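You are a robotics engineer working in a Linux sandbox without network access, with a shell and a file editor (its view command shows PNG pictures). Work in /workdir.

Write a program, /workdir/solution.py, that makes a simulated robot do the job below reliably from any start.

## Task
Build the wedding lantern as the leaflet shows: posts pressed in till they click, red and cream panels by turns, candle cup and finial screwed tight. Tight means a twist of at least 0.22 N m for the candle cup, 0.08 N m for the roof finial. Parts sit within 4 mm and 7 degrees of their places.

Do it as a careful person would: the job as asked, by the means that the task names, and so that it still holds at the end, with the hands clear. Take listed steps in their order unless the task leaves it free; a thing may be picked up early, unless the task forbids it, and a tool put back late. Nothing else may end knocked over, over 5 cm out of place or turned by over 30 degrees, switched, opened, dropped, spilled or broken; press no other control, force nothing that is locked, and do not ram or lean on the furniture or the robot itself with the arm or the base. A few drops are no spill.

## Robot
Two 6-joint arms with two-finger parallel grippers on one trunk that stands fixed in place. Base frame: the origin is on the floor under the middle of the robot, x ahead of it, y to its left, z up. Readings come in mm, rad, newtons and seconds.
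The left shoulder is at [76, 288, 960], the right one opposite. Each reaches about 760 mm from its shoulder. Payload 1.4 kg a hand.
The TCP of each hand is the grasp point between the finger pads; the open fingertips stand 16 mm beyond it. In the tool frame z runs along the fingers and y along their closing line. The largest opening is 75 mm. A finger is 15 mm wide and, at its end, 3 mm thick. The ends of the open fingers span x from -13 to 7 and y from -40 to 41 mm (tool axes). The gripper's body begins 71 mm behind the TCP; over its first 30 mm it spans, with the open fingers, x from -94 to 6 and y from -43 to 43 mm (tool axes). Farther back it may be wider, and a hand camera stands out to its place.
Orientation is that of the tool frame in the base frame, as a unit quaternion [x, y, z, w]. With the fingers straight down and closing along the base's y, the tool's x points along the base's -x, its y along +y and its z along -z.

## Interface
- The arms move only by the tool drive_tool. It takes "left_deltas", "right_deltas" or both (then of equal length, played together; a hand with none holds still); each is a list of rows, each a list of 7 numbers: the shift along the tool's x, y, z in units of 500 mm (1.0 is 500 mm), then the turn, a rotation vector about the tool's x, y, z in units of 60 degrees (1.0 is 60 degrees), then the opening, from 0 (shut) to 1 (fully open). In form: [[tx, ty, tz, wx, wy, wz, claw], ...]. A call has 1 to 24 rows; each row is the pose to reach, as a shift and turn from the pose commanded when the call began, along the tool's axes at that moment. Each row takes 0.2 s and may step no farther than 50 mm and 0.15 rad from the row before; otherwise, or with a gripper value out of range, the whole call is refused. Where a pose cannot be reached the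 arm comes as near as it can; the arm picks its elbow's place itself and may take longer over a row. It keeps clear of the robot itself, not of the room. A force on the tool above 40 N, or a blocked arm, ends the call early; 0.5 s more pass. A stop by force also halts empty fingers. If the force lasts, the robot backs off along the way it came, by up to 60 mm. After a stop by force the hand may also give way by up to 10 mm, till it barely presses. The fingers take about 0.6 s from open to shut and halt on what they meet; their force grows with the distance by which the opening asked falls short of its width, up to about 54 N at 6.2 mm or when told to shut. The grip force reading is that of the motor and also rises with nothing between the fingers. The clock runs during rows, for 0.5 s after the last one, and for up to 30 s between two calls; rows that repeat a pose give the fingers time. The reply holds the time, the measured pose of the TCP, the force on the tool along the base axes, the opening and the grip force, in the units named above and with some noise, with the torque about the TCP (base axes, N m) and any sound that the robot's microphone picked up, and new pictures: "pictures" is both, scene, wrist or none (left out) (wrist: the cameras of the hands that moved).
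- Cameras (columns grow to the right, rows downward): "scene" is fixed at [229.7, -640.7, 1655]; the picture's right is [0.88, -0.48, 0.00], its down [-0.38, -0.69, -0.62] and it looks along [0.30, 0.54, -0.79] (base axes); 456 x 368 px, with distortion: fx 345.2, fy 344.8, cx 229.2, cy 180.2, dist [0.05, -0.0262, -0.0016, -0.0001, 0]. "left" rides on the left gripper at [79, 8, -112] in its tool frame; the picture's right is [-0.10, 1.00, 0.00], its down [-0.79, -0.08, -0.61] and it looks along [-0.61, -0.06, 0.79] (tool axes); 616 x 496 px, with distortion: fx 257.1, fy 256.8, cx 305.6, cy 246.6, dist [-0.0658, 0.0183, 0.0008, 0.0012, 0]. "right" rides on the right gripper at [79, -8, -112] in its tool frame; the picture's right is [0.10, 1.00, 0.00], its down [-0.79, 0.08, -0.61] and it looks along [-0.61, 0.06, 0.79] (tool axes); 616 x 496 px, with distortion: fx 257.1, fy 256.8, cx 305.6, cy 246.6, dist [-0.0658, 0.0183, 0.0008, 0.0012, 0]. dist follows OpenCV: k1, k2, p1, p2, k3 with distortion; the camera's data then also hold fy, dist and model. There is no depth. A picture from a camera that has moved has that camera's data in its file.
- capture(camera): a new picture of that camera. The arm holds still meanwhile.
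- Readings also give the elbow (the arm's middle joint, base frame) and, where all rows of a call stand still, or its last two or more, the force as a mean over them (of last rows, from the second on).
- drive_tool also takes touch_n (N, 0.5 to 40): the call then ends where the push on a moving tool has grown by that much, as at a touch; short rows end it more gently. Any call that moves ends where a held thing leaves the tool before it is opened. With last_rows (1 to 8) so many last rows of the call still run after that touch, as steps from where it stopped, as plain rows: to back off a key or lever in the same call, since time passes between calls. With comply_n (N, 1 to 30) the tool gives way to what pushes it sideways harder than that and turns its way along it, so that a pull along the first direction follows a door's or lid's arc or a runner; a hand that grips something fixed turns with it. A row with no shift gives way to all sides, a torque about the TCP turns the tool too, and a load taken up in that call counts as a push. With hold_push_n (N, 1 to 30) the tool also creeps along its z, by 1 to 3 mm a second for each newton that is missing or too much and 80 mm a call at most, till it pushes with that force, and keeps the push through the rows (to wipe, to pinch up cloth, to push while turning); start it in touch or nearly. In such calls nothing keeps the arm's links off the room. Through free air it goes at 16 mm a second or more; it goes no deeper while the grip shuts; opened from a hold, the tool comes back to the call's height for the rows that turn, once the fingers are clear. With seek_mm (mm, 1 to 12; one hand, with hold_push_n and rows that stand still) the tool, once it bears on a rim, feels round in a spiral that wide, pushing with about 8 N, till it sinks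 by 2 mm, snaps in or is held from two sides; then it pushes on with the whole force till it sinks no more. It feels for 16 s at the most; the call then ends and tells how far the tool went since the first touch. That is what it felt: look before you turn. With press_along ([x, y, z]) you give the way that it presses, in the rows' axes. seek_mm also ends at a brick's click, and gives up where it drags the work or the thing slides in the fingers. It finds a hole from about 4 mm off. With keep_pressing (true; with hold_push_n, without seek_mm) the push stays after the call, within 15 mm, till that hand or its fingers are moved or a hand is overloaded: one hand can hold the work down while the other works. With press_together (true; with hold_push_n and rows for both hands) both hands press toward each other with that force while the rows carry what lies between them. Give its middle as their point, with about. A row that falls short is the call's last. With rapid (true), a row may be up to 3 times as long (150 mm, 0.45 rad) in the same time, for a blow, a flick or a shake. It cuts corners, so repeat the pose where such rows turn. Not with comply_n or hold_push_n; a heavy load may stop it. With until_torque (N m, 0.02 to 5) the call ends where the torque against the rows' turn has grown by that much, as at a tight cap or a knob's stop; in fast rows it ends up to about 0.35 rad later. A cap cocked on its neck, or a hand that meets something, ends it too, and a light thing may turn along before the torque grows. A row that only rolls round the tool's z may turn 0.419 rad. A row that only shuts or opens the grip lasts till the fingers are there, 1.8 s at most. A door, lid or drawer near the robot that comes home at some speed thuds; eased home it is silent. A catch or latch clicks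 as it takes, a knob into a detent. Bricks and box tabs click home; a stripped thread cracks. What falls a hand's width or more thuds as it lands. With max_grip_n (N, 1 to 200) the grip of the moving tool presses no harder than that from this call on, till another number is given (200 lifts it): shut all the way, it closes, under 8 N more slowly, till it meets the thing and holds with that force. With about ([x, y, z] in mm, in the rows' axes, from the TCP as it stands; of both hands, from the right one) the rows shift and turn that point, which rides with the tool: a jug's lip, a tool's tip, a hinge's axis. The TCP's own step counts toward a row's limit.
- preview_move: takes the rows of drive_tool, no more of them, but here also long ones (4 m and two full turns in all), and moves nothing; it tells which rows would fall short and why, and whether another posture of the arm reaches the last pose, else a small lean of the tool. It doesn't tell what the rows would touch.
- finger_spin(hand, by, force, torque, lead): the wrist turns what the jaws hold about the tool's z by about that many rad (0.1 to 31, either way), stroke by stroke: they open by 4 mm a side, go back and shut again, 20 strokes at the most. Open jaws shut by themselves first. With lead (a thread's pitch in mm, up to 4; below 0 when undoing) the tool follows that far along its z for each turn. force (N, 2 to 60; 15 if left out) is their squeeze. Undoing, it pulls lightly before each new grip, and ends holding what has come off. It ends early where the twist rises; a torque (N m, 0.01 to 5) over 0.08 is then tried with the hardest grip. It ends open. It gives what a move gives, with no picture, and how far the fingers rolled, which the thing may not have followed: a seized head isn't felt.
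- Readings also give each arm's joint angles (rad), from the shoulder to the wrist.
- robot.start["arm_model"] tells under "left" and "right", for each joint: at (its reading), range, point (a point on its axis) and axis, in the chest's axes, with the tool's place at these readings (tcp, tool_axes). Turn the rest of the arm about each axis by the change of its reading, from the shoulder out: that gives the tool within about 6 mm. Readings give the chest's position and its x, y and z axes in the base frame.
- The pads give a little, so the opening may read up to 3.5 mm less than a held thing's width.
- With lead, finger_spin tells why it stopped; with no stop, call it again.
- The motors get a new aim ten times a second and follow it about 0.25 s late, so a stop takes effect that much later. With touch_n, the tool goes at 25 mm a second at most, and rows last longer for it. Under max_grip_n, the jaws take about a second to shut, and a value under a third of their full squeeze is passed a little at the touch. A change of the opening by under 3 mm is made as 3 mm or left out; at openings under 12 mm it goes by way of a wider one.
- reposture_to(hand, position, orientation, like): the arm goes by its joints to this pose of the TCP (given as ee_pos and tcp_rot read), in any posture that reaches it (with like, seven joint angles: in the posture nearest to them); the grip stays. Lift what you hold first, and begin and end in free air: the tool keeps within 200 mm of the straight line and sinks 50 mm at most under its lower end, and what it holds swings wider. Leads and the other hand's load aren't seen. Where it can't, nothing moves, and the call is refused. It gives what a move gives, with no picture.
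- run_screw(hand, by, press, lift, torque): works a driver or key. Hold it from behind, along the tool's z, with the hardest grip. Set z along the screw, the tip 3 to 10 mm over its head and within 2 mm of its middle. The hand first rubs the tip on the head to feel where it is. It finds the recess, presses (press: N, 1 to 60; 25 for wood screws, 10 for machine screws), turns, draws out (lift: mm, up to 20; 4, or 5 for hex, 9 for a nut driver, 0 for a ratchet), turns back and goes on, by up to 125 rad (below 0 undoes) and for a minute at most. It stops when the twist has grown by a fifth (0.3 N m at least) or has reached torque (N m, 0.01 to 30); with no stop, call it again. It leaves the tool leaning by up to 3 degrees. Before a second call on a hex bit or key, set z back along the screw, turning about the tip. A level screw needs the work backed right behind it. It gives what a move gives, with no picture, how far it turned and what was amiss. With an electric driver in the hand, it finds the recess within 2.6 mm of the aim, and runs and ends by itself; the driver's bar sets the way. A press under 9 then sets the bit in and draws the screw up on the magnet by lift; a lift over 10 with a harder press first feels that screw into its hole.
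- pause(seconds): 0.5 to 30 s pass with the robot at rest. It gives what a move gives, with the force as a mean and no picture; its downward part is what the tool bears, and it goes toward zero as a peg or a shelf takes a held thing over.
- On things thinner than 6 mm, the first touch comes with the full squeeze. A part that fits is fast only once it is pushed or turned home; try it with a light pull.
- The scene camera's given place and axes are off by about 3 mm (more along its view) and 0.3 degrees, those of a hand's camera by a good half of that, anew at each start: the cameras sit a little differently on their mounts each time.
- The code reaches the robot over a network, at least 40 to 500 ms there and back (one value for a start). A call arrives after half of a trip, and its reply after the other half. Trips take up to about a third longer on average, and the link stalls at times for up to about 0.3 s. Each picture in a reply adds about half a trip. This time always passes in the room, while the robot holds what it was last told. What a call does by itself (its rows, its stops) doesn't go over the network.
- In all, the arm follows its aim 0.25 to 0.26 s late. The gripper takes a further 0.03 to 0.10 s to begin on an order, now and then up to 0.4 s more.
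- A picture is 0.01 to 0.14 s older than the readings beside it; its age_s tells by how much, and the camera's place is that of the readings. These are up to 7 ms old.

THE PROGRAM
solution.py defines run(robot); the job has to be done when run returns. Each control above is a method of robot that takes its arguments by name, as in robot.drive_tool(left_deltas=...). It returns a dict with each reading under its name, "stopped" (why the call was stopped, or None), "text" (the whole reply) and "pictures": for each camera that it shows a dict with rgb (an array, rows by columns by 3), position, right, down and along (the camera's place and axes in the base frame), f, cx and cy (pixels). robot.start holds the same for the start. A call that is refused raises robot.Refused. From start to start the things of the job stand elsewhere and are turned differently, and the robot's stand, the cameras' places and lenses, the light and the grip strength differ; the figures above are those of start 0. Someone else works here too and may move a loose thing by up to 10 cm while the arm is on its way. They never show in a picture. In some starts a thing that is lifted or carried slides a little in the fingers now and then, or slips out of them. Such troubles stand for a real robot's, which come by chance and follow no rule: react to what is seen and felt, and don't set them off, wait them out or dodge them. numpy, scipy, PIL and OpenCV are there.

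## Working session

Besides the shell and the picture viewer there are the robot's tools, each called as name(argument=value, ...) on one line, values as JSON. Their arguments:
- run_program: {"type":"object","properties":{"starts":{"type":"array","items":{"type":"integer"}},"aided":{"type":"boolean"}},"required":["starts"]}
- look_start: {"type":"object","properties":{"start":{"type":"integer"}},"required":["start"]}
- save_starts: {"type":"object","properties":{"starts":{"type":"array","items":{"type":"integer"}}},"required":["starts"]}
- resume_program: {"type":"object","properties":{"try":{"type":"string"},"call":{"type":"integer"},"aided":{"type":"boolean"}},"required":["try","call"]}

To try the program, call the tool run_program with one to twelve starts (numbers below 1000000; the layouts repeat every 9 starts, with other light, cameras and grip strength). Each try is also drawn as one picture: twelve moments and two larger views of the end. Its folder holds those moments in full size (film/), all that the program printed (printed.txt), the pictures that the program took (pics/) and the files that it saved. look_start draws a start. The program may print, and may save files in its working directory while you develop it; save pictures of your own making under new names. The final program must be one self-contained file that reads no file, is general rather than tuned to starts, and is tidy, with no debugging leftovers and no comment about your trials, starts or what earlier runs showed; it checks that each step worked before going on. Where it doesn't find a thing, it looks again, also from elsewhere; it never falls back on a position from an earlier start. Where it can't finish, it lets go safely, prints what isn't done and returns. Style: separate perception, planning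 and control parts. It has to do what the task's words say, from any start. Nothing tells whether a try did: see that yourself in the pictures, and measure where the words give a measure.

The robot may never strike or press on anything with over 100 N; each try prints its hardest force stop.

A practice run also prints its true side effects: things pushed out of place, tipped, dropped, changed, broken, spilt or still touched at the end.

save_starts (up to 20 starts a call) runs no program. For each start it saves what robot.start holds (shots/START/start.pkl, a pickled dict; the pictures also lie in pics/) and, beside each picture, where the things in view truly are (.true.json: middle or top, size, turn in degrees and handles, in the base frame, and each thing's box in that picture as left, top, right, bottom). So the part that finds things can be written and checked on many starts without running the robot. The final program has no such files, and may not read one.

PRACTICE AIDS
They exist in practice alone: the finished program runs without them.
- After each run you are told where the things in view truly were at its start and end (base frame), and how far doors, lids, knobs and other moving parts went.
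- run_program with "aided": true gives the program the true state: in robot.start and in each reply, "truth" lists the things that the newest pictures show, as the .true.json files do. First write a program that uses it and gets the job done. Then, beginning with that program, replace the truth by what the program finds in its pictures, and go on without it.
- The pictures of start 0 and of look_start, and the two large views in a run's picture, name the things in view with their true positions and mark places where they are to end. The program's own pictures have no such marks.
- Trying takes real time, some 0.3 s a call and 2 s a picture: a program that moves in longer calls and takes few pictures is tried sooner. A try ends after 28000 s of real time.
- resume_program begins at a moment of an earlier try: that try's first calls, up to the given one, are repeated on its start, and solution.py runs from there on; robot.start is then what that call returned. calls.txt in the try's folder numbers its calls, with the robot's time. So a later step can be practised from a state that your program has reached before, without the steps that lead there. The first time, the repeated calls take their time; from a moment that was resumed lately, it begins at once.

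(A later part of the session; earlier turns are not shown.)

```bash
cd /workdir; cat src/c_belief.py
```

```text
# ======================================================================================
# Perception: what is believed about the robot and the parts
# ======================================================================================

def spread(tilt, yaw, across, up):
    """Standard deviations of a twist; the angles are given in degrees."""
    return np.array([tilt * DEG, tilt * DEG, yaw * DEG, across, across, up])


class Belief:
    """The joint covariance of all frames."""

    def __init__(self):
        self.frames, self.covariance = [], np.zeros((0, 0))

    def add(self, frame, deviations):
        self.frames.append(frame)
        start = len(self.covariance)
        self.covariance = block_diag(self.covariance, np.diag(np.square(deviations)))
        return np.arange(start, len(self.covariance))

    def shift(self, step):
        for frame in self.frames:
            frame.shift(step[frame.slots])

    def means(self):
        return [frame.mean.copy() for frame in self.frames]

    def restore(self, means):
        for frame, mean in zip(self.frames, means):
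            frame.mean = mean.copy()

    @contextlib.contextmanager
    def on_trial(self):
        """Whatever is learnt inside this block is forgotten after it."""
        means, covariance = self.means(), self.covariance.copy()
        yield
        self.restore(means)
        self.covariance = covariance

    def gain(self, jacobian, information, noise):
        """The Kalman gain for a measurement given by its information, blurred by a noise."""
        cross = self.covariance @ jacobian.T
        return cross @ np.linalg.inv(np.eye(len(noise)) + information @ (jacobian @ cross + noise))

    def sharpen(self, jacobian, information, noise):
        change = self.gain(jacobian, information, noise) @ information @ jacobian @ self.covariance
        self.covariance -= (change + change.T) / 2

    def measure(self, jacobian, residual, deviations):
        """Takes in a direct measurement."""
        information, noise = np.diag(1 / np.square(deviations)), np.zeros((len(residual),) * 2)
        self.shift(self.gain(jacobian, information, noise) @ information @ residual)
        self.sharpen(jacobian, information, noise)


class Frame:
    """A frame with an uncertain pose in its parent, or in the room where it has none."""

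    def __init__(self, belief, parent, mean, deviations):
        self.belief, self.parent, self.mean = belief, parent, mean
        self.slots = belief.add(self, deviations)

    @property
    def pose(self):
        return self.parent.pose @ self.mean if self.parent else self.mean

    @property
    def place(self):
        return self.pose[:3, 3]

    def parent_twist(self):
        return self.parent.twist() if self.parent else np.zeros((6, len(self.belief.covariance)))

    def twist(self):
        """How this frame moves in the room with each of the belief's unknowns."""
        result = self.parent_twist()
        result[:, self.slots] += adjoint(self.pose)
        return result

    def twist_against(self, other):
        """How this frame moves against another one, in its own axes."""
        return adjoint(inverse(self.pose)) @ (self.twist() - other.twist())

    def shift(self, step):
        self.mean = self.mean @ pose(turn(step[:3]), step[3:])

    def rides_on(self, other):
        return self is other or (self.parent is not None and self.parent.rides_on(other))

    def loosen(self, deviations, about=np.eye(4)):
        """Allows for an unseen small motion, given in the axes of a pose in this frame."""
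        root = adjoint(about) * deviations
        self.belief.covariance[np.ix_(self.slots, self.slots)] += root @ root.T

    def put(self, parent, mean, deviations):
        """Forgets the old pose."""
        self.parent, self.mean = parent, mean
        self.belief.covariance[self.slots] = self.belief.covariance[:, self.slots] = 0
        self.loosen(deviations)

    def attach(self, parent):
        """Lets the frame ride on another parent from now on, without moving it."""
        where, before = self.pose, self.twist()
        self.parent, self.mean = parent, inverse(parent.pose) @ where if parent else where
        change = np.eye(len(self.belief.covariance))
        change[self.slots] = adjoint(inverse(where)) @ (before - self.parent_twist())
        self.belief.covariance = change @ self.belief.covariance @ change.T


class Arm(Frame):
    """The true tool frame of an arm.

    Its unknowns are the joints' offsets, their sag under gravity, a part of the joints' error
    that changes as they move, shifts at the shoulder and at the tool, and the play of the first
    joint: half its width, and where in it the arm now lies.
    """

    OFFSET, SAG, DRIFT, BASE, TIP = slice(0, 6), slice(6, 12), slice(12, 18), slice(18, 21), slice(21, 24)
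    PLAY, SLACK = 24, 25
    STRETCHED = 50 * DEG                    # with a straighter elbow the readings are less to be trusted
    DRIFT_SIZE = np.array([0.08, 0.15, 0.2, 0.3, 0.25, 0.25]) * DEG

    def __init__(self, belief, trunk, side):
        deviations = np.r_[np.array([1, 2, 2, 3, 2, 2]) * DEG, np.array([0, 1, 1, 1, 0.5, 0.5]) * DEG,
                           self.DRIFT_SIZE, [2.0] * 3, [1.0] * 3, 0.04 * DEG, 0.15 * DEG]
        super().__init__(belief, trunk, np.r_[np.zeros(24), 0.19 * DEG, 0], deviations)
        self.side, self.reading, self.angles, self.width = side, None, None, FULL_OPENING
        self.motor = None                   # the last angle of the first joint's motor
        self.cached = None, None

    def read(self, reply):
        side = self.side
        self.reading = pose(Rotation.from_quat(reply[f"{side}_tcp_rot"]).as_matrix(), reply[f"{side}_ee_pos"])
        angles = joint_angles(side, self.reading)
        rough = np.delete(reply[f"{side}_joint angles"], 2)
        if angles is None or np.abs(angles - rough).max() > 0.02:
            angles = rough
        if self.angles is not None:
            travel = np.abs(angles - self.angles)
            self.drift(np.exp(-travel / 0.6 - travel.max() / 3), min(travel.max() * 10, 0.08))
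            self.take_up_play(angles[0])
            stretch = min(angles[2], self.STRETCHED) - min(self.angles[2], self.STRETCHED)
            slots = self.slots[self.BASE]
            self.belief.covariance[slots, slots] += (np.array([0.35, 0.35, 0.2]) * stretch / DEG) ** 2
        self.angles, self.motor, self.width = angles, angles[0], reply[f"{side}_width"]
        self.cached = None, None

    def take_up_play(self, motor):
        """Follows the first joint's motor, which drags the arm along only at the ends of the play.

        After a long step the arm coasts on, to anywhere in the play.
        """
        step, self.motor = motor - self.motor, motor
        play, slack, covariance = self.slots[self.PLAY], self.slots[self.SLACK], self.belief.covariance
        self.mean[self.SLACK] -= step
        if abs(step) > DEG:
            self.mean[self.SLACK] = covariance[slack] = covariance[:, slack] = 0
            covariance[slack, slack] = self.mean[self.PLAY] ** 2
        elif abs(self.mean[self.SLACK]) > abs(self.mean[self.PLAY]) + 0.05 * DEG:
            sign = np.sign(self.mean[self.SLACK])
            self.mean[self.SLACK] = sign * self.mean[self.PLAY]
            covariance[slack] = sign * covariance[play]
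            covariance[:, slack] = sign * covariance[:, play]
        covariance[slack, slack] += min(abs(step), 0.05 * DEG) ** 2

    def drift(self, kept, jitter):
        slots, covariance = self.slots[self.DRIFT], self.belief.covariance
        self.mean[self.DRIFT] *= kept
        covariance[slots] *= kept[:, None]
        covariance[:, slots] *= kept
        covariance[slots, slots] += (1 - kept ** 2 + jitter) * self.DRIFT_SIZE ** 2

    def allow_for_contact(self):
        """An arm that bears on something bends more than its motors tell."""
        slots = self.slots[self.DRIFT]
        self.belief.covariance[slots, slots] += (3 * self.DRIFT_SIZE) ** 2

    def shift(self, step):
        self.mean = self.mean + step

    def gravity(self, angles):
        """The hand's weight as a torque on each joint, in units of a 300 mm lever."""
        frames, axes = joint_frames(self.side, angles)
        levers = apply(frames[-1], (-44, 0, -110)) - frames[:6, :3, 3]
        return (np.cross(levers, -Z) * axes).sum(1) / 300

    def joint_error(self, angles):
        error = self.mean[self.OFFSET] + self.mean[self.SAG] * self.gravity(angles) + self.mean[self.DRIFT]
        error[0] += self.mean[self.SLACK]
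        return error

    def chain(self, angles):
        """The true frames and axes of the joints, on the trunk, at these readings."""
        frames, axes = joint_frames(self.side, angles + self.joint_error(angles))
        frames[:, :3, 3] += self.mean[self.BASE]
        frames[-1] = frames[-1] @ level(*self.mean[self.TIP])
        return frames, axes

    def present_chain(self):
        if self.cached[0] != self.mean.tobytes():
            frames, axes = self.chain(self.angles)
            frames[-1] = frames[-1] @ inverse(tool_pose(self.side, self.angles)) @ self.reading
            self.cached = self.mean.tobytes(), (frames, axes, self.gravity(self.angles))
        return self.cached[1]

    @property
    def pose(self):
        return self.parent.pose @ self.present_chain()[0][-1]

    def reach(self, places):
        """How far places lie from the shoulder, as seen from above."""
        shoulder = apply(self.parent.pose, SHOULDER[self.side] + self.mean[self.BASE])
        return np.linalg.norm((places - shoulder)[..., :2], axis=-1)

    def twist(self):
        frames, axes, gravity = self.present_chain()
        joints = np.c_[axes, np.cross(frames[:6, :3, 3], axes)].T
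        own = np.c_[joints, joints * gravity, joints, np.eye(6)[:, 3:], adjoint(frames[-1])[:, 3:],
                    np.zeros(6), joints[:, 0]]
        result = self.parent.twist()
        result[:, self.slots] += adjoint(self.parent.pose) @ own
        return result

    def angles_for(self, target):
        """The joint readings at which the tool truly has this pose, or None."""
        local = shifted(inverse(self.parent.pose) @ target @ level(*-self.mean[self.TIP]), -self.mean[self.BASE])
        true = joint_angles(self.side, local)
        if true is None:
            return None
        angles = true - self.joint_error(true - self.mean[self.OFFSET])
        step = angles[0] - self.angles[0]
        if abs(step) > 0.03 * DEG:
            angles[0] += self.mean[self.SLACK] + np.sign(step) * abs(self.mean[self.PLAY]) * (abs(step) < DEG)
        return angles

    def bodies(self, angles=None, width=None):
        """The gripper, its camera and the links as pairs of shape and pose."""
        frames = self.parent.pose @ (self.present_chain() if angles is None else self.chain(angles))[0]
        gripper = gripper_shape(round(self.width if width is None else width))
        links = [(shape, frames[joint]) for joint, shape in LINK_SHAPES.items()]
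        return [(gripper, frames[-1]), (CAMERA_SHAPE, frames[-1])] + links


class Thing(Frame):
    """A part of the lantern, or the rack. It counts only once it has been found."""

    def __init__(self, belief, name, shape):
        super().__init__(belief, None, np.eye(4), np.zeros(6))
        self.name, self.shape, self.found = name, shape, False
        self.haunts = {}                    # its poses on the things that it has stood on or is meant for

    @property
    def root(self):
        """The lowest thing of those that this one stands on."""
        return self.parent.root if isinstance(self.parent, Thing) else self


def camera_pose(picture):
    axes = np.array([picture["right"], picture["down"], picture["along"]], float).T
    return pose(Rotation.from_matrix(axes).as_matrix(), picture["position"])


class World:
    """The arms, the cameras and the parts."""

    def __init__(self, start):
        belief = self.belief = Belief()
        trunk = Frame(belief, None, np.eye(4), spread(0.5, 0.3, 5, 3))
        self.arms = {side: Arm(belief, trunk, side) for side in SIDES}
        self.read(start)
        self.cameras = {"scene": Frame(belief, None, camera_pose(start["pictures"]["scene"]), spread(0.3, 0.3, 3, 5))}
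        for side, arm in self.arms.items():
            mount = inverse(arm.reading) @ camera_pose(start["pictures"][side])
            self.cameras[side] = Frame(belief, arm, mount, spread(0.25, 0.25, 1.3, 1.8))
        self.things = []
        self.rack, self.foot = self.add("rack", rack_shape()), self.add("foot", foot_shape())
        self.deck, self.roof = self.add("deck", deck_shape()), self.add("roof", roof_shape())
        self.crown, self.cup = self.add("crown", crown_shape()), self.add("candle cup", cup_shape())
        self.candle, self.finial = self.add("candle", candle_shape()), self.add("finial", finial_shape())
        self.loose = list(self.things)
        self.posts = [self.add(f"post {index + 1}", post_shape()) for index in range(6)]
        self.panels = [self.add(f"{name} panel {index + 1}", panel_shape(colour))
                       for name, colour in (("red", "red"), ("cream", "white")) for index in range(3)]
        for index, (post, panel) in enumerate(zip(self.posts, self.panels)):
            post.put(self.rack, post_in_rack(index), spread(0.4, 0, 0.4, 0.2))
            panel.put(self.rack, panel_in_rack(index), spread(0.4, 0.4, 0.4, 0.2))

    def add(self, name, shape):
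        self.things.append(Thing(self.belief, name, shape))
        return self.things[-1]

    def read(self, reply):
        for arm in self.arms.values():
            arm.read(reply)

    def known(self):
        return [thing for thing in self.things if thing.found]

    def load_of(self, carrier):
        """The carrier, if it is a part, and all that rides on it."""
        return [thing for thing in self.things if thing.rides_on(carrier)]

    def mark(self, thing, found):
        for rider in self.load_of(thing):
            rider.found = found

    def lose(self, thing):
        if not isinstance(thing.parent, Arm):
            thing.haunts[thing.parent] = thing.mean
        thing.attach(None)
        self.mark(thing, False)


def take_hold(arm, thing, grip, rolls):
    """Lets a thing ride on a hand, centred between the pads; held by a round part, it may roll between them."""
    thing.haunts[thing.parent] = thing.mean
    thing.attach(arm)
    thing.loosen(np.array([1.0 * DEG, 1.0 * DEG, 1.0 * DEG, 0.5, 1.5, 0.3]), grip)
    tool, held = inverse(thing.mean @ grip), [0, 2, 4]
    link = adjoint(inverse(grip)) @ thing.twist_against(arm)
    arm.belief.measure(link[held], np.r_[turn_vector(tool), tool[:3, 3]][held], np.array([0.3 * DEG, 0.5 * DEG, 0.3]))
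    thing.loosen(spread(0, 5 * rolls, 0, 0))


def allow_for_slip(thing, size=1.0):
    """A held thing can swing and slide between the pads."""
    thing.loosen(size * np.array([0.1 * DEG, 1.0 * DEG, 0.1 * DEG, 0.5, 0.05, 0.5]), inverse(thing.mean) @ level(*PAD))
```

```bash
cd /workdir; cat src/d_vision.py
```

```text
# ======================================================================================
# Perception: pictures
# ======================================================================================

# Brightness, red over green and green over blue, as logarithms against the table's colour:
# their means, then their spreads.
COLOURS = {
    "table": ((-0.08, 0.0, 0.0), (0.22, 0.04, 0.04)),
    "grey": ((-0.85, 0.17, 0.14), (0.25, 0.045, 0.045)),
    "dark wood": ((-0.90, 0.44, 0.18), (0.32, 0.085, 0.06)),
    "light wood": ((-0.25, 0.36, 0.45), (0.30, 0.06, 0.08)),
    "brass": ((-0.45, 0.42, 1.05), (0.40, 0.11, 0.25)),
    "red": ((-0.70, 1.00, 0.24), (0.35, 0.20, 0.14)),
    "white": ((-0.10, 0.23, 0.27), (0.25, 0.05, 0.05)),
}
PANEL_PROUD = 4.0       # a panel that shows higher than this is not in its slot


class View:
    """A picture with the belief about the camera that took it."""

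    def __init__(self, world, name, picture):
        self.world, self.name, self.camera = world, name, world.cameras[name]
        self.rgb = np.asarray(picture["rgb"], np.float32)
        self.focal = np.array([picture["f"], picture.get("fy", picture["f"])])
        self.centre = np.array([picture["cx"], picture["cy"]])
        self.distortion = np.array(picture.get("dist", np.zeros(5)), float)
        self.smooth = cv2.GaussianBlur(self.rgb, (0, 0), 0.7)
        self.linear = cv2.GaussianBlur((self.rgb / 255) ** 2.2, (0, 0), 0.7)

    def pixels(self, points):
        """Where points of the room fall in the picture; far outside it if behind the camera."""
        local = apply(inverse(self.camera.pose), points)
        depth = np.maximum(local[..., 2], 1e-3)
        x, y = np.clip(local[..., 0] / depth, -3, 3), np.clip(local[..., 1] / depth, -3, 3)
        k1, k2, p1, p2, _ = self.distortion
        square = np.minimum(x * x + y * y, 3)
        gain = 1 + k1 * square + k2 * square ** 2
        bent = np.stack([x * gain + 2 * p1 * x * y + p2 * (square + 2 * x * x),
                         y * gain + p1 * (square + 2 * y * y) + 2 * p2 * x * y], -1)
        return np.where(local[..., 2:] > 20, bent * self.focal + self.centre, -1e3)

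    def inside(self, pixels, border=5):
        return ((pixels > border) & (pixels < np.array(self.rgb.shape[1::-1]) - 1 - border)).all(-1)

    def scale(self, place):
        """Pixels per millimetre at a place."""
        return self.focal[0] / np.linalg.norm(place - self.camera.place)

    def unhidden(self, points, owner=None, ignored=()):
        """Which points lie in the picture and behind neither the robot nor a known part."""
        eye, seen = self.camera.place, self.inside(self.pixels(points))
        screens = [(thing.shape, thing.pose, (-0.15, 0.3) if thing is owner else (0.7, 2.5))
                   for thing in self.world.things if (thing.found or thing is owner) and thing not in ignored]
        for side, arm in self.world.arms.items():
            own = side == self.name
            screens += [(shape, where, (1.0 if own else 4.0, 2.5)) for shape, where in arm.bodies()[:1 if own else None]]
        for shape, where, slack in screens:
            if seen.any():
                back = inverse(where)
                seen[seen] = ~shape.hides(apply(back, eye), apply(back, points[seen]), *slack)
        return seen

    def edge_maps(self):
        """For twelve directions, how clear an edge with that normal each pixel shows."""
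        blurred = cv2.GaussianBlur(self.smooth, (0, 0), 0.8)
        gx, gy = cv2.Sobel(blurred, -1, 1, 0, scale=1 / 8), cv2.Sobel(blurred, -1, 0, 1, scale=1 / 8)
        xx, xy, yy = (gx * gx).sum(2), (gx * gy).sum(2), (gy * gy).sum(2)
        maps = []
        for angle in np.arange(12) * np.pi / 12:
            cos, sin = np.float32(np.cos(angle)), np.float32(np.sin(angle))
            along = np.maximum(xx * cos * cos + 2 * xy * cos * sin + yy * sin * sin, 0)
            clear = np.maximum(np.sqrt(along) - 1.5 * np.sqrt(np.maximum(xx + yy - along, 0)), 0)
            maps.append(cv2.GaussianBlur(clear / (clear + 4), (0, 0), 1.0))
        return np.pad(np.array(maps)[:, 1:-1, 1:-1], ((0, 0), (1, 1), (1, 1)), constant_values=0.15)

    def support(self, pixels, bins):
        """How many clear edges of these directions the picture has, for each set of pixels."""
        _, height, width = self.edge_maps.shape
        column = np.clip(pixels[..., 0] + 0.5, 0, width - 1).astype(np.int32)
        row = np.clip(pixels[..., 1] + 0.5, 0, height - 1).astype(np.int32)
        return self.edge_maps.ravel()[(bins * height + row) * width + column].sum(-1)

    def tones(self):
        """Each pixel's colour against that of the table, which is the bluest bright thing in view."""
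        red, green, blue = np.moveaxis(np.log(self.smooth + 6), 2, 0)
        tones = np.stack([(red + green + blue) / 3, red - green, green - blue], -1)
        blueness = (blue - red) * (blue > green + 0.04) * (tones[..., 0] > 4.3)
        bluish = tones[blueness > max(0.65 * np.percentile(blueness, 99), 0.12)]
        return tones - (np.median(bluish, axis=0) if len(bluish) > 500 else np.array([5.0, -0.14, -0.18]))

    def colour_maps(self):
        """For each colour, how well each pixel shows it, from 0 to 1."""
        return {name: 1 / (1 + ((((self.tones - mean) / size) ** 2).sum(-1) / 8) ** 2)
                for name, (mean, size) in COLOURS.items()}

    def colour_at(self, colour, points):
        pixels = self.pixels(points)
        inside = self.inside(pixels, 0)
        column, row = np.moveaxis(np.where(inside[..., None], np.round(pixels), 0).astype(int), -1, 0)
        return np.where(inside, self.colour_maps[colour][row, column], 0.3)

    def edges_near(self, pixels, normals, dark, reach):
        """The offsets and strengths of the three clearest edges across each of these pixels."""
        steps = np.arange(-reach - 1, reach + 1.01, 0.5)
        tangents = np.c_[-normals[:, 1], normals[:, 0]]
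        grid = ((pixels + np.multiply.outer([-1, 0, 1], tangents))[:, :, None]
                + steps[:, None] * normals[:, None]).astype(np.float32).reshape(-1, len(steps), 2)

        def slopes(image):
            profile = cv2.remap(image, grid, None, cv2.INTER_CUBIC, borderMode=cv2.BORDER_REPLICATE)
            profile = profile.reshape(3, len(pixels), len(steps), 3).mean(0)
            return profile[:, 2:] - profile[:, :-2]

        slope = slopes(self.smooth)
        contrast, light = np.linalg.norm(slope, axis=2), np.linalg.norm(slopes(self.linear), axis=2)
        before, at, after = light[:, :-2], light[:, 1:-1], light[:, 2:]
        peaks = (at >= after) & (at > before) & (dark[:, None] * slope[:, 1:-1, 0] <= 0)
        strengths = peaks * contrast[:, 1:-1]
        offsets = steps[2:-2] + 0.25 * (before - after) / np.minimum(before - 2 * at + after, -1e-9)
        best = np.argsort(-strengths, axis=1)[:, :3]
        return np.take_along_axis(offsets * peaks, best, 1), np.take_along_axis(strengths, best, 1)


class Outline:
    """The visible edge points of a thing in a view, and the picture's edges near them."""

    def __init__(self, view, thing):
        self.view, self.thing = view, thing
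        rows = thing.shape.outline(apply(inverse(thing.pose), view.camera.place))
        rows = rows[view.unhidden(apply(thing.pose, rows[:, :3]), thing)]
        self.points, self.ways, self.dark, self.faint = rows[:, :3], rows[:, 3:6], rows[:, 6], rows[:, 7] > 0
        self.aim()

    def __len__(self):
        return len(self.points)

    def project(self, change=np.eye(4)):
        return self.view.pixels(apply(self.thing.pose @ change, self.points))

    def aim(self):
        """Takes the pixels, normals and pixel motions per twist at the believed pose."""
        self.pixels = self.project()
        tangents = unit(self.view.pixels(apply(self.thing.pose, self.points + 0.3 * self.ways)) - self.pixels)
        self.normals = np.c_[tangents[:, 1], -tangents[:, 0]]
        changes = [pose(turn(axis * 1e-3)) for axis in np.eye(3)] + [level(*axis * 1e-3) for axis in np.eye(3)]
        self.motion = np.stack([(self.project(change) - self.pixels) * 1e3 for change in changes], -1)
        self.jacobian = np.einsum("ki,kij->kj", self.normals, self.motion)

    def bins(self):
        return np.round(np.arctan2(self.normals[:, 1], self.normals[:, 0]) * 12 / np.pi).astype(int) % 12

    def support(self, pixels):
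        return self.view.support(pixels, self.bins())

    def search(self, reach):
        self.aim()
        self.offsets, self.strengths = self.view.edges_near(self.pixels, self.normals, self.dark, reach)

    def misses(self):
        return self.offsets - ((self.project() - self.pixels) * self.normals).sum(1)[:, None]

    def equations(self, tolerance):
        """The normal equations for the thing's twist; edges beyond the tolerance hardly count."""
        misses = self.misses()
        weights = (np.minimum(self.strengths / 12, 1) ** 2) / (1 + (misses / tolerance) ** 2) ** 2
        best = weights.argmax(1)[:, None]
        miss, weight = np.take_along_axis(misses, best, 1)[:, 0], np.take_along_axis(weights, best, 1)[:, 0]
        weighted = self.jacobian.T * weight / 0.45 ** 2
        swelling = (self.jacobian[:, 3:] * self.points) @ self.thing.shape.thin
        weighted -= np.outer(weighted @ swelling, swelling * weight) / (swelling ** 2 @ weight + 30)
        return weighted @ self.jacobian, weighted @ miss

    def agreement(self):
        """The share of the edge points that the picture bears out."""
        met = ((np.abs(self.misses()) < 0.9) & (self.strengths > 3.5)).any(1)
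        return met.sum() / max((met | ~self.faint).sum(), 1)


class EdgeFit:
    """An iterated Kalman update from outlines, which can be kept or undone."""

    MODEL_NOISE = np.square(spread(0.12, 0.12, 0.12, 0.15))

    def __init__(self, belief):
        self.belief, self.prior, self.step, self.last = belief, belief.means(), np.zeros(len(belief.covariance)), None

    def improve(self, outlines, tolerances):
        link = np.vstack([outline.thing.twist_against(outline.view.camera) for outline in outlines])
        noise = np.diag(np.tile(self.MODEL_NOISE, len(outlines)))
        for tolerance in tolerances:
            matrices, vectors = zip(*(outline.equations(tolerance) for outline in outlines))
            self.last = link, block_diag(*matrices), noise
            self.step = self.belief.gain(*self.last) @ (np.concatenate(vectors) + self.last[1] @ link @ self.step)
            self.belief.restore(self.prior)
            self.belief.shift(self.step)

    def keep(self):
        self.belief.sharpen(*self.last)

    def undo(self):
        self.belief.restore(self.prior)


def colour_share(view, thing, instead=None):
    """How well the picture shows a thing's own colours, or another one instead, where it is believed."""
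    shares = []
    for colour, points in thing.shape.spots:
        if colour != "table":
            points = apply(thing.pose, points)
            shares += list(view.colour_at(instead or colour, points[view.unhidden(points, ignored=[thing])]))
    return np.mean(shares) if shares else 0.0


def stands_out(view, thing):
    """Whether a fitted thing shows clearly enough, by edges, colours and the table round it, to be no other."""
    outline = Outline(view, thing)
    if len(outline) < 28:
        return False
    outline.search(2)
    around = [apply(thing.pose, points) for colour, points in thing.shape.spots if colour == "table" and not thing.parent]
    bare = [share for points in around for share in view.colour_at("table", points[view.unhidden(points)])]
    return outline.agreement() > 0.72 and colour_share(view, thing) > 0.6 and np.mean(bare or [1]) > 0.55


def match_coarsely(outlines):
    """Takes as edges the outlines' best match when moved as one, by sampling what the belief allows."""
    view, first = outlines[0].view, outlines[0].thing
    link = first.twist_against(view.camera)
    variances, root = np.linalg.eigh(link @ first.belief.covariance @ link.T)
    root *= np.sqrt(np.abs(variances))
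    motions = [outline.motion @ adjoint(inverse(outline.thing.pose) @ first.pose) @ root for outline in outlines]
    every = sum(map(len, outlines)) // 250 + 1
    motion = np.vstack(motions)[::every].astype(np.float32)
    pixels = np.vstack([outline.pixels for outline in outlines])[::every].astype(np.float32)
    bins = np.concatenate([outline.bins() for outline in outlines])[::every]
    _, sizes, ways = np.linalg.svd(motion.reshape(-1, 6) / np.sqrt(len(motion)), full_matrices=False)
    if np.linalg.norm(sizes) < 1:
        return False
    random = np.random.default_rng(0)
    count = int(np.clip(40 * np.prod(np.maximum(sizes, 1)), 1500, 30000))
    samples = np.r_[np.zeros((1, 6)), random.normal(size=(count, 6)) * np.where(sizes > 1, 1.5, 0.5)]
    for scatter in (1.6, 0.8, 0.4, 0):
        batches = np.array_split((samples @ ways).astype(np.float32), len(samples) // 500)
        moves = ((batch @ motion.reshape(-1, 6).T).reshape(len(batch), -1, 2) for batch in batches)
        scores = np.concatenate([view.support(pixels + move, bins) for move in moves]) * (1 - 0.008 * (samples ** 2).sum(1))
        best = samples[np.argsort(-scores)[:40]]
        samples = np.r_[best, np.repeat(best, 25, 0) + random.normal(size=(1000, 6)) * scatter / np.maximum(sizes, 1.5)]
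    for outline, own in zip(outlines, motions):
        outline.offsets = (own @ (best[0] @ ways) * outline.normals).sum(1)[:, None]
        outline.strengths = np.full_like(outline.offsets, 3.0)
    return True


def fit_edges(view, things):
    """Moves the belief to where the outlines best meet the picture's edges; gives the fit, the outlines and a score."""
    def visible():
        outlines = [Outline(view, thing) for thing in things]
        outlines = [outline for outline in outlines if len(outline) >= 10]
        return outlines if sum(map(len, outlines)) >= 14 else []

    fit, outlines = EdgeFit(view.world.belief), visible()
    if outlines and match_coarsely(outlines):
        fit.improve(outlines, (1e3, 1e3))
        outlines = visible()
    if not outlines:
        return fit, [], 0.0
    for reach, tolerances in ((4, (3, 2, 1.5)), (3, (1.5, 1, 0.8)), (2, (0.8,))):
        for outline in outlines:
            outline.search(reach)
        fit.improve(outlines, tolerances)
    return fit, outlines, np.average([outline.agreement() for outline in outlines], weights=list(map(len, outlines)))


def track(view, things):
    """Fits things that stand on one another: True for the seen, False for the missed, None for the hidden."""
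    belief, arm = view.world.belief, view.camera.parent
    fit, outlines, score = fit_edges(view, things)
    if arm and sum(map(len, outlines)) > 100 and score < 0.72 and not things[0].root.parent:
        fitted, covariance = belief.means(), belief.covariance.copy()
        fit.undo()
        arm.allow_for_contact()
        wider = fit_edges(view, things)
        if wider[2] > max(score + 0.1, 0.72):
            fit, outlines, score = wider
        else:
            belief.restore(fitted)
            belief.covariance = covariance
    seen = dict.fromkeys(things)
    for outline in outlines:
        seen[outline.thing] = bool(outline.agreement() >= 0.5 and colour_share(view, outline.thing, "table") < 0.4)
    good = [outline for outline in outlines if seen[outline.thing]]
    if sum(map(len, good)) <= sum(map(len, outlines)) / 2:
        fit.undo()
        return {thing: verdict and False for thing, verdict in seen.items()}
    fit.improve(good, (0.7,))
    fit.keep()
    return seen


def best_match(views, thing, poses, costs):
    """Of many poses near the believed one, that which the pictures bear out best for its cost."""
    support, count = 0.0, 10
    for outline in (Outline(view, thing) for view in views):
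        if len(outline):
            points = outline.points @ poses[:, :3, :3].transpose(0, 2, 1) + poses[:, None, :3, 3]
            support, count = support + outline.support(outline.view.pixels(points)), count + len(outline)
    return poses[np.argmax(support / count - costs)]


def follow_slip(views, thing):
    """Finds a held thing in the pictures, where it may have swung or slid between the pads."""
    allow_for_slip(thing)
    with thing.belief.on_trial():
        fits = [fit_edges(view, [thing])[1:] for view in views]
    if any(outlines and score < 0.8 for outlines, score in fits):
        print("     slip?", [(round(score, 2), sum(map(len, outlines))) for outlines, score in fits], rel(thing.mean))
        pads = thing.parent.pose @ level(*PAD)
        held = inverse(pads) @ thing.pose
        step = 0.8 / np.linalg.norm(apply(held, thing.shape.cloud), axis=1).max()
        swings = np.arange(-round(0.4 / step), round(0.4 / step) + 1) * step
        slides = box(range(-6, 7, 2), [0], range(-16, 7))
        poses = np.repeat([pads @ pose(turn(Y * swing)) @ held for swing in swings], len(slides), 0)
        poses[:, :3, 3] += np.tile(slides @ [np.cross(pads[:3, 1], Z), pads[:3, 1], Z], (len(swings), 1))
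        costs = np.add.outer((swings / 0.25) ** 2, (slides[:, 0] / 3) ** 2 + (slides[:, 2] / 10) ** 2).ravel() / 70
        thing.mean = inverse(thing.parent.pose) @ best_match(views, thing, poses, costs)
        thing.loosen(np.array([0.2 * DEG, 1.5 * step, 0.2 * DEG, 1.2, 0.1, 1.0]), inverse(thing.mean) @ level(*PAD))
    return any([track(view, [thing])[thing] for view in views])


def follow_lean(views, panel):
    """Finds how a panel leans in its slot, and tells how much higher than believed it stands."""
    changes = box(np.arange(-4, 4.1, 0.5) * DEG, (-1, 0, 1), np.arange(-1, 16, 0.5))
    poses = np.array([panel.pose @ pose(turn(Y * lean), (0, aside, up)) for lean, aside, up in changes])
    change = inverse(panel.pose) @ best_match(views, panel, poses, 0.03 * (changes[:, 2] > 2) + np.abs(changes[:, 0]) / 10)
    panel.mean = panel.mean @ pose(change[:3, :3], change[:3, 3] * (change[2, 3] > PANEL_PROUD))
    return change[2, 3]


def observe(view, first=(), skipped=()):
    """Updates the belief from all that a view shows, and tells for each thing whether it was seen."""
    world, groups, seen = view.world, {}, {}
    things = [thing for thing in world.known()
              if thing not in skipped and (view.name == "scene" or view.scale(thing.root.place) > 0.55)]
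    things.sort(key=lambda thing: (thing not in first, -thing.root.shape.radius * view.scale(thing.root.place)))
    for thing in things:
        if not (thing is world.foot and world.deck.parent is thing):
            groups.setdefault(thing.root, []).append(thing)
    for group in groups.values():
        seen.update(track(view, group))
    return seen


def candidates(view, thing, around, reach):
    """The upright poses on the table at which a view best shows a thing's colours and edges."""
    shape = thing.shape
    step = np.clip(shape.radius / 10, 3, 9)
    xs, ys = (np.arange(around[axis] - reach[axis], around[axis] + reach[axis], step) for axis in (0, 1))
    places = np.stack(np.meshgrid(xs, ys, [TABLE_Z], indexing="ij"), -1).reshape(-1, 3)
    free = view.inside(view.pixels(places + shape.middle), 0)
    for other in view.world.known():
        if not other.rides_on(thing) and other.parent is None:
            local = apply(inverse(other.pose), places + Z * 3)
            for planes in other.shape.solids:
                free &= (local @ planes[:, :3].T + planes[:, 3]).max(1) > 0.4 * shape.radius
    scores, yaws = np.zeros(len(places)), np.zeros(len(places))
    for yaw in np.arange(0, shape.period, 5 * DEG) if shape.period > np.pi else [0.0]:
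        own, table = [], []
        for colour, points in shape.spots:
            shares = view.colour_at(colour, places[free, None] + apply(level(yaw=yaw), points))
            (table if colour == "table" else own).append(shares)
        score = np.zeros(len(places))
        score[free] = np.hstack(own).mean(1) * (0.4 + 0.6 * np.hstack(table).mean(1))
        yaws, scores = np.where(score > scores, yaw, yaws), np.maximum(score, scores)
    results = []
    while len(results) < 3 and scores.max() > 0.25:
        best = scores.argmax()
        results.append((scores[best], level(*places[best], yaws[best])))
        scores[np.linalg.norm(places - places[best], axis=1) < shape.radius] = 0
    return results


def detect(view, thing, around=(620, 0), reach=(300, 620)):
    """Looks for a thing that stands somewhere on the table, and takes it into the belief."""
    period = thing.shape.period
    for _, guess in candidates(view, thing, around, reach):
        if 0 < period < np.pi:
            with thing.belief.on_trial():
                guess = max((guess @ level(yaw=yaw) for yaw in np.arange(0, period, 4 * DEG)),
                            key=lambda turned: edge_support(view, thing, turned))
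        if confirm(view, [thing], None, guess, spread(0.1, 3 if period else 0, 8, 0.2)):
            return True
    return False


def recognise(view, thing):
    """Looks for a thing, with all that stands on it, in its seats and round its last place on the table."""
    group = sorted(view.world.load_of(thing), key=lambda rider: rider is not thing)
    guesses = [(parent, mean, spread(1, 1, 1, 1)) for parent, mean in thing.haunts.items() if parent]
    if None in thing.haunts:
        guesses += [(None, thing.haunts[None] @ level(yaw=yaw * DEG), spread(0.1, 2.5, 25 if yaw else 45, 0.2))
                    for yaw in (0, -8, 8, -16, 16, -24, 24, -32)]
    return any(confirm(view, group, *guess) for guess in guesses)


def confirm(view, things, parent, mean, deviations):
    """Takes the first of these things into the belief if a view shows it, or the others on it, near a pose."""
    world, thing = view.world, things[0]
    before = world.belief.means(), world.belief.covariance.copy(), thing.parent
    thing.put(parent, mean, deviations)
    if parent is None:
        world.belief.covariance = carry_along(thing, adjoint(inverse(mean)) @ view.camera.twist(), view.camera.place)
    world.mark(thing, True)
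    clear = [stands_out(view, other) for other, seen in track(view, things).items() if seen]
    world.mark(thing, 3 * sum(clear) > len(clear))
    if not thing.found:
        world.belief.restore(before[0])
        world.belief.covariance, thing.parent = before[1:]
    return thing.found


def carry_along(thing, camera_twist, eye):
    """The covariance in which a thing placed by one view slides on the table as that view errs."""
    ray = apply(inverse(thing.pose), eye)
    change = np.eye(len(thing.belief.covariance))
    change[thing.slots[3:5]] += camera_twist[3:5] - np.outer(ray[:2] / ray[2], camera_twist[5])
    return change @ thing.belief.covariance @ change.T


def edge_support(view, thing, where):
    """How well the picture's edges match the thing near a pose, allowing for a small shift."""
    thing.mean = where
    outline = Outline(view, thing)
    if not len(outline):
        return 0.0
    shifts = box(range(-4, 5), range(-4, 5), [0])[:, None, :2] * max(1.0, 2 * view.scale(thing.place))
    return outline.support(outline.pixels + shifts).max() / len(outline)


class Table:
    """The table top as the scene camera shows it."""

    def __init__(self, view):
        xs, ys = np.arange(250, 1000, 5), np.arange(-700, 700, 5)
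        places = box(xs, ys, [TABLE_Z])
        bare = (view.colour_at("table", places) > 0.5).reshape(len(xs), len(ys)).astype(np.uint8)
        _, labels, stats, _ = cv2.connectedComponentsWithStats(cv2.morphologyEx(bare, cv2.MORPH_OPEN, np.ones((3, 3))))
        self.edges = ConvexHull(places[(labels == 1 + stats[1:, cv2.CC_STAT_AREA].argmax()).ravel(), :2]).equations
        self.places = places[self.margin(places) > 20]

    def margin(self, places):
        """How far places lie inside the table's edge."""
        return -(places[..., :2] @ self.edges[:, :2].T + self.edges[:, 2]).max(-1)
```

```bash
cd /workdir; cat src/b_shapes.py; cat dev/lg.sh dev/sm.sh
```

```text
# ======================================================================================
# Shapes of the parts and of the robot
# ======================================================================================

TABLE_Z = 740.0
FOOT_TOP, STUD_TOP = 30.0, 71.0
DECK_TOP, HUB_TOP, HOLE_RING, SLOT_RING = 18.0, 33.0, 58.0, 50.23
CUP_TOP, CUP_FLOOR = 29.0, 15.0
POST_FOOT, POST_SHOULDER, POST_TOP = 12.0, 116.5, 128.0
PANEL_TOP, SLOT_DEPTH = 116.0, 13.0
CROWN_SEAT, CROWN_TOP = 123.5, 16.0
ROOF_SEAT, ROOF_HUB_TOP, ROOF_STUD_TOP = 7.5, 55.5, 64.0
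RACK_TOP = 26.0


class Shape:
    """What a thing looks like (edges, outlines of cones, coloured spots) and the room it takes."""

    def __init__(self, period=0.0, thin=np.zeros(3)):
        self.period = period            # the turn after which it looks the same; 0 if round
        self.thin = thin                # the axes along which it is too thin for its size to tell its distance
        self.edges, self.faces, self.cones, self.spots, self.solids = [], [], [], [], []
        self.cloud, self.middle, self.radius = np.zeros((0, 3)), np.zeros(3), 0.0

    def line(self, start, end, count, dark=False, faint=False):
        """A straight edge. Dark: its left side, seen from above, is the darker. Faint: it may not show."""
        start, end = np.array(start, float), np.array(end, float)
        for share in np.arange(1, count + 1) / (count + 1):
            self.edges.append(np.r_[start + share * (end - start), unit(end - start), dark, faint])
        return self

    def loop(self, corners, count, **kind):
        for start, end in zip(corners, np.roll(corners, -1, 0)):
            self.line(start, end, count, **kind)
        return self

    def face(self, corners, counts):
        """A bright, flat patch in a dark frame; its corners run clockwise as seen from its front."""
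        patch = Shape()
        for start, end, count in zip(corners, np.roll(corners, -1, 0), counts):
            patch.line(start, end, count, dark=True)
        self.faces.append((corners.mean(0), unit(np.cross(corners[2] - corners[1], corners[1] - corners[0])), patch.edges))
        return self

    def circle(self, radius, z, count, middle=(0, 0), dark=False, faint=False):
        for x, y, _ in ring(1, 0, count):
            self.edges.append([middle[0] + radius * x, middle[1] + radius * y, z, -y, x, 0, dark, faint])
        return self

    def cone(self, low_radius, low, high_radius, high, count):
        self.cones.append((low_radius, low, high_radius, high, count))
        sides = 12 if max(low_radius, high_radius) < 8 else 24
        return self.solid(np.r_[ring(low_radius, low, sides), ring(high_radius, high, sides)])

    def solid(self, corners):
        """A convex body, kept as its planes and as points along its ridges."""
        corners = np.array(corners, float)
        hull = ConvexHull(corners)
        self.solids.append(np.unique(np.round(hull.equations, 5), axis=0))
        points = [corners]
        for face, (triangle, others) in enumerate(zip(hull.simplices, hull.neighbors)):
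            for corner, other in enumerate(others):
                if other > face and hull.equations[face, :3] @ hull.equations[other, :3] < 0.999:
                    start, end = corners[np.delete(triangle, corner)]
                    points.append(np.linspace(start, end, int(np.linalg.norm(end - start) / 8) + 2))
        cloud = np.vstack([self.cloud] + points)
        self.cloud = cloud[np.unique(np.round(cloud / 3), axis=0, return_index=True)[1]]
        self.middle = (cloud.min(0) + cloud.max(0)) / 2
        self.radius = np.linalg.norm(cloud - self.middle, axis=1).max()
        return self

    def paint(self, colour, points):
        """Spots that show a colour from wherever the thing is seen."""
        self.spots.append((colour, np.array(points, float).reshape(-1, 3)))
        return self

    def outline(self, eye):
        """Rows of point, direction, dark and faint for the edges as seen from a place."""
        rows = list(self.edges)
        for middle, normal, edges in self.faces:
            rows += edges if unit(eye - middle) @ normal > 0.2 else []
        for low_radius, low, high_radius, high, count in self.cones:
            slope = (high_radius - low_radius) / (high - low)
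            cosine = (low_radius + slope * (eye[2] - low)) / max(np.hypot(eye[0], eye[1]), 1e-6)
            for sign in (-1, 1) if abs(cosine) < 1 else ():
                angle = np.arctan2(eye[1], eye[0]) + sign * np.arccos(cosine)
                outward = np.array([np.cos(angle), np.sin(angle), 0])
                start, end = outward * low_radius + Z * low, outward * high_radius + Z * high
                rows += Shape().line(start, end, count).edges
        return np.array(rows)

    def hides(self, eye, points, grown, spare):
        """Which points lie behind this shape, grown a little, by more than a spare distance."""
        lengths = np.linalg.norm(points - eye, axis=1)
        rays = (points - eye) / lengths[:, None]
        hidden = np.zeros(len(points), bool)
        near = np.linalg.norm(np.cross(rays, self.middle - eye), axis=1) < self.radius + grown
        for planes in self.solids if near.any() else ():
            slopes = rays[near] @ planes[:, :3].T
            cuts = (grown - planes[:, :3] @ eye - planes[:, 3]) / np.where(slopes, slopes, 1e-9)
            enters = np.where(slopes < 0, cuts, 0).max(1)
            leaves = np.where(slopes >= 0, cuts, np.inf).min(1)
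            hidden[near] |= (enters < leaves) & (enters < lengths[near] - spare)
        return hidden

    def distance(self, points, limit):
        """The least distance of the points from this shape, up to a limit; below 0 inside it."""
        points = points[np.linalg.norm(points - self.middle, axis=1) < self.radius + limit]
        if not len(points):
            return limit
        return min([limit] + [(points @ planes[:, :3].T + planes[:, 3]).max(1).min()
                              for planes in self.solids])


def foot_shape():
    shape = Shape().circle(68, 4, 48).circle(68, 0, 48)
    shape.solid(np.r_[ring(67.8, 0, 48), ring(67.8, 4, 48), ring(28, 12, 48)])
    shape.circle(34, FOOT_TOP, 32, faint=True).cone(23, 21, 34, FOOT_TOP, 0).cone(28, 12, 23, 21, 0)
    shape.cone(3.9, FOOT_TOP, 3.9, STUD_TOP, 8).circle(3.9, STUD_TOP, 8).circle(3.9, FOOT_TOP, 8)
    shape.paint("grey", ring(60, 5, 12)).paint("grey", ring(22, FOOT_TOP, 6))
    return shape.paint("brass", [Z * 45, Z * 60]).paint("table", ring(84, 0, 12))


def deck_shape():
    shape = Shape(np.pi / 3).loop(ring(74, DECK_TOP, 6), 10).loop(ring(74, 0.3, 6), 8)
    shape.solid(np.r_[ring(74, 0, 6), ring(74, DECK_TOP, 6)])
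    for index, hole in enumerate(ring(HOLE_RING, 0, 6)):
        shape.circle(4.4, DECK_TOP, 8, hole, dark=True)
        slot = apply(slot_pose(index), box((-2.8, 2.8), (-20.5, 20.5), [SLOT_DEPTH]))
        shape.line(slot[2], slot[3], 6, dark=True).line(slot[1], slot[0], 6, dark=True)
    shape.circle(16.2, HUB_TOP, 24).circle(16.2, DECK_TOP, 24).circle(4.4, HUB_TOP, 8, dark=True)
    shape.cone(16.2, DECK_TOP, 16.2, HUB_TOP, 3)
    shape.paint("dark wood", ring(58, DECK_TOP, 12)).paint("dark wood", ring(38, DECK_TOP, 6))
    return shape.paint("brass", ring(10, HUB_TOP, 6)).paint("table", ring(92, 0, 12))


def hole_pose(index):
    """Where a post sits in the deck."""
    return level(yaw=index * np.pi / 3) @ level(HOLE_RING, 0, DECK_TOP - POST_FOOT + 0.5)


def slot_pose(index):
    """Where a panel sits in the deck; its x points outward."""
    return level(yaw=(index + 0.5) * np.pi / 3) @ level(SLOT_RING, 0, DECK_TOP - SLOT_DEPTH)


def cup_shape():
    shape = Shape().circle(20, CUP_TOP, 32).circle(16.2, CUP_TOP, 32, faint=True).circle(19, 11, 32, faint=True)
    shape.cone(19.8, 17, 19.9, CUP_TOP, 4).cone(19, 11, 19.8, 17, 1).circle(12, 0, 20).cone(12, 0, 12, 11, 2)
    shape.paint("brass", ring(18, CUP_TOP, 10)).paint("brass", Z * 18)
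    return shape.paint("table", ring(36, 14, 8))


def candle_shape():
    shape = Shape().circle(15.5, 0, 24).circle(15.2, 38.2, 24).cone(15.5, 0, 15.5, 38, 6)
    shape.cone(1.8, 38, 3.8, 45, 1).cone(3.8, 45, 0.5, 56, 3)
    shape.paint("white", np.r_[ring(9, 10, 4), ring(9, 24, 4)])
    return shape.paint("table", ring(40, 15, 8))


def finial_shape():
    shape = Shape().circle(12, 0, 24).circle(12, 15, 24, faint=True).cone(12, 0, 12, 15, 5)
    shape.cone(12, 15, 4, 20, 0).cone(4, 20, 7, 26, 0).cone(7, 26, 5.4, 29.5, 1).cone(5.4, 29.5, 0.5, 34.6, 2)
    shape.paint("brass", ring(7, 9, 6)).paint("brass", Z * 22)
    return shape.paint("table", ring(24, 6, 8))


def post_shape():
    shape = Shape(thin=X + Y).cone(2, 0, 3.9, 4, 2).cone(3.9, 4, 3.9, POST_FOOT, 3).circle(2, 0.2, 12)
    shape.cone(6.4, POST_FOOT, 6.4, 25, 3).cone(6.3, 25, 6.4, 46, 3).cone(6.45, 46, 6.45, POST_SHOULDER, 10)
    shape.circle(6.4, POST_FOOT - 0.3, 16).circle(6.4, 27.4, 12, faint=True).circle(6.45, POST_SHOULDER, 12)
    shape.cone(3.4, POST_SHOULDER, 3.4, 122.5, 1).cone(3.4, 122.5, 1.1, POST_TOP, 2).circle(1.1, POST_TOP, 6)
    return shape.paint("dark wood", np.outer(np.linspace(25, 105, 6), Z))


def panel_shape(colour):
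    corners = box((-2.5, 2.5), (-20, 20), (0, PANEL_TOP))
    shape = Shape(np.pi, thin=X).solid(corners).loop(corners[[1, 5, 7, 3]], 5).loop(corners[[0, 4, 6, 2]], 5)
    for low in (0, 2, 4, 6):
        shape.line(corners[low], corners[low + 1], 12)
    for yaw in (0, np.pi):
        shape.face(apply(level(yaw=yaw), box([2.5], (-17, 17), (18.55, 110.6))[[0, 1, 3, 2]]), (18, 8, 18, 8))
    return shape.paint(colour, box([0], (-10, 10), (35, 55, 80, 100)))


def crown_shape():
    outer, inner = ring(74, 0, 6), ring(46.3, 0, 6)
    shape = Shape(np.pi / 3).loop(outer, 8).loop(outer + Z * CROWN_TOP, 10)
    shape.loop(inner, 5).loop(inner + Z * CROWN_TOP, 8)
    for index, hole in enumerate(ring(HOLE_RING, 0, 6)):
        shape.circle(4.3, CROWN_TOP, 8, hole, dark=True)
        wall = np.r_[outer[[index - 1, index]], inner[[index - 1, index]]]
        shape.solid(np.r_[wall, wall + Z * CROWN_TOP])
    shape.paint("dark wood", ring(56, 12, 12)).paint("table", ring(14, 8, 5))
    return shape.paint("table", ring(92, 0, 12))


def roof_shape():
    rim, eaves, waist, neck = ring(84, 9, 6), ring(84, 12.5, 6), ring(46, 22, 6), ring(15, 40, 6)
    shape = Shape(np.pi / 3).loop(eaves, 10).solid(np.r_[rim, eaves, waist]).solid(np.r_[waist, neck])
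    shape.circle(12.8, ROOF_HUB_TOP, 20).circle(12.8, 40, 20).cone(12.8, 40, 12.8, ROOF_HUB_TOP, 4)
    shape.cone(3, ROOF_HUB_TOP, 3, ROOF_STUD_TOP, 2).circle(3, ROOF_STUD_TOP, 8)
    shape.solid(np.r_[ring(44, 0, 6), ring(44, 9, 6)])
    shape.paint("red", ring(62, 17, 13)).paint("red", ring(38, 26, 7))
    return shape.paint("brass", ring(5, 50, 3)).paint("table", ring(98, 4, 12))


def rack_shape():
    corners = box((-155, 155), (-60, 60), (0, RACK_TOP))
    shape = Shape(2 * np.pi).solid(corners).loop(corners[[1, 5, 7, 3]], 14).loop(corners[[0, 4, 6, 2]], 10)
    for low in (0, 2, 4, 6):
        shape.line(corners[low], corners[low + 1], 2)
    shape.paint("light wood", box(np.linspace(-148, 148, 9), (-53, 10, 54), [RACK_TOP]))
    shape.paint("table", box(np.linspace(-140, 140, 5), (-85, 85), [10]))
    shape.paint("table", box((-180, 180), (-40, 0, 40), [10]))
    for index in range(6):
        shape.paint("dark wood", apply(post_in_rack(index), [Z * 90]))
        shape.paint("red" if index < 3 else "white", apply(panel_in_rack(index), [Z * 95]))
    return shape


def post_in_rack(index):
    return level(54 * index - 135, 44, RACK_TOP - POST_FOOT)


def panel_in_rack(index):
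    return level(54 * index - 135, -27, 5)


@functools.cache
def gripper_shape(width):
    """The fingers at an opening, the gripper's body and its camera, in the tool frame."""
    shape = Shape()
    finger = np.array([[5, 0, 16], [-5, 0, 16], [5, 3, 16], [-5, 3, 16], [-20, 0, 0], [8, 8, -5],
                       [7, 0, -66], [7, 23, -60], [-42, 0, -42], [-42, 12, -42]], float)
    root = box((-44, 7), (0, 22), (-78, -60))
    for sign in (-1, 1):
        for part in (finger, root):
            shape.solid((part + Y * width / 2) * [1, sign, 1])
    shape.solid(box((-94, 6), (-44, 44), (-101, -71)))
    return shape.solid(np.r_[ring(34, -101, 12), ring(34, -190, 12)] - X * TCP_FROM_WRIST[0])


CAMERA_SHAPE = Shape().solid(box((68, 108), (-28, 28), (-142, -106))).solid(box((-10, 80), (-14, 14), (-160, -130)))
LINK_SHAPES = {1: Shape().solid(box((-42, 42), (-42, 42), (-40, UPPER_ARM + 40))),
               2: Shape().solid(box((-40, FOREARM[0] + 35), (-40, 40), (-10, FOREARM[1] + 40))),
               3: Shape().solid(box((-35, WRIST_STEP + 38), (-45, 45), (-45, 75)))}


#!/bin/bash
# lg.sh RUN START 'step name' [n steps]
awk -v s="STEP $3" -v n=${4:-1} '$0==s{p=1} /^STEP/{if(p)c++} p&&c<=n' /workdir/runs/$(printf %03d $1)_start$2/log.txt | cut -c1-190
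#!/bin/bash
# sm.sh RUN 'step' nsteps starts...
r=$1; st=$2; n=$3; shift 3
for s in "$@"; do echo -n "=== $s"; ./lg.sh $r $s "$st" $n | grep -E "STEP|miss |offset|placed|^[a-z][a-z0-9 ]*: " | awk '/miss /{m=$0; c++; next} /offset/{if(m!=""){print m " (" c ")"; m=""; c=0}} {print}' | sed 's/slack.*(/(/; s/^ *//; s/^[a-z][a-z0-9 ]*: \(.*\)/@!\1/; s/offset //' | tr '\n' ' ' | sed 's/STEP/\n/g; s/@/\n     /g' | cut -c1-230; echo; done
```

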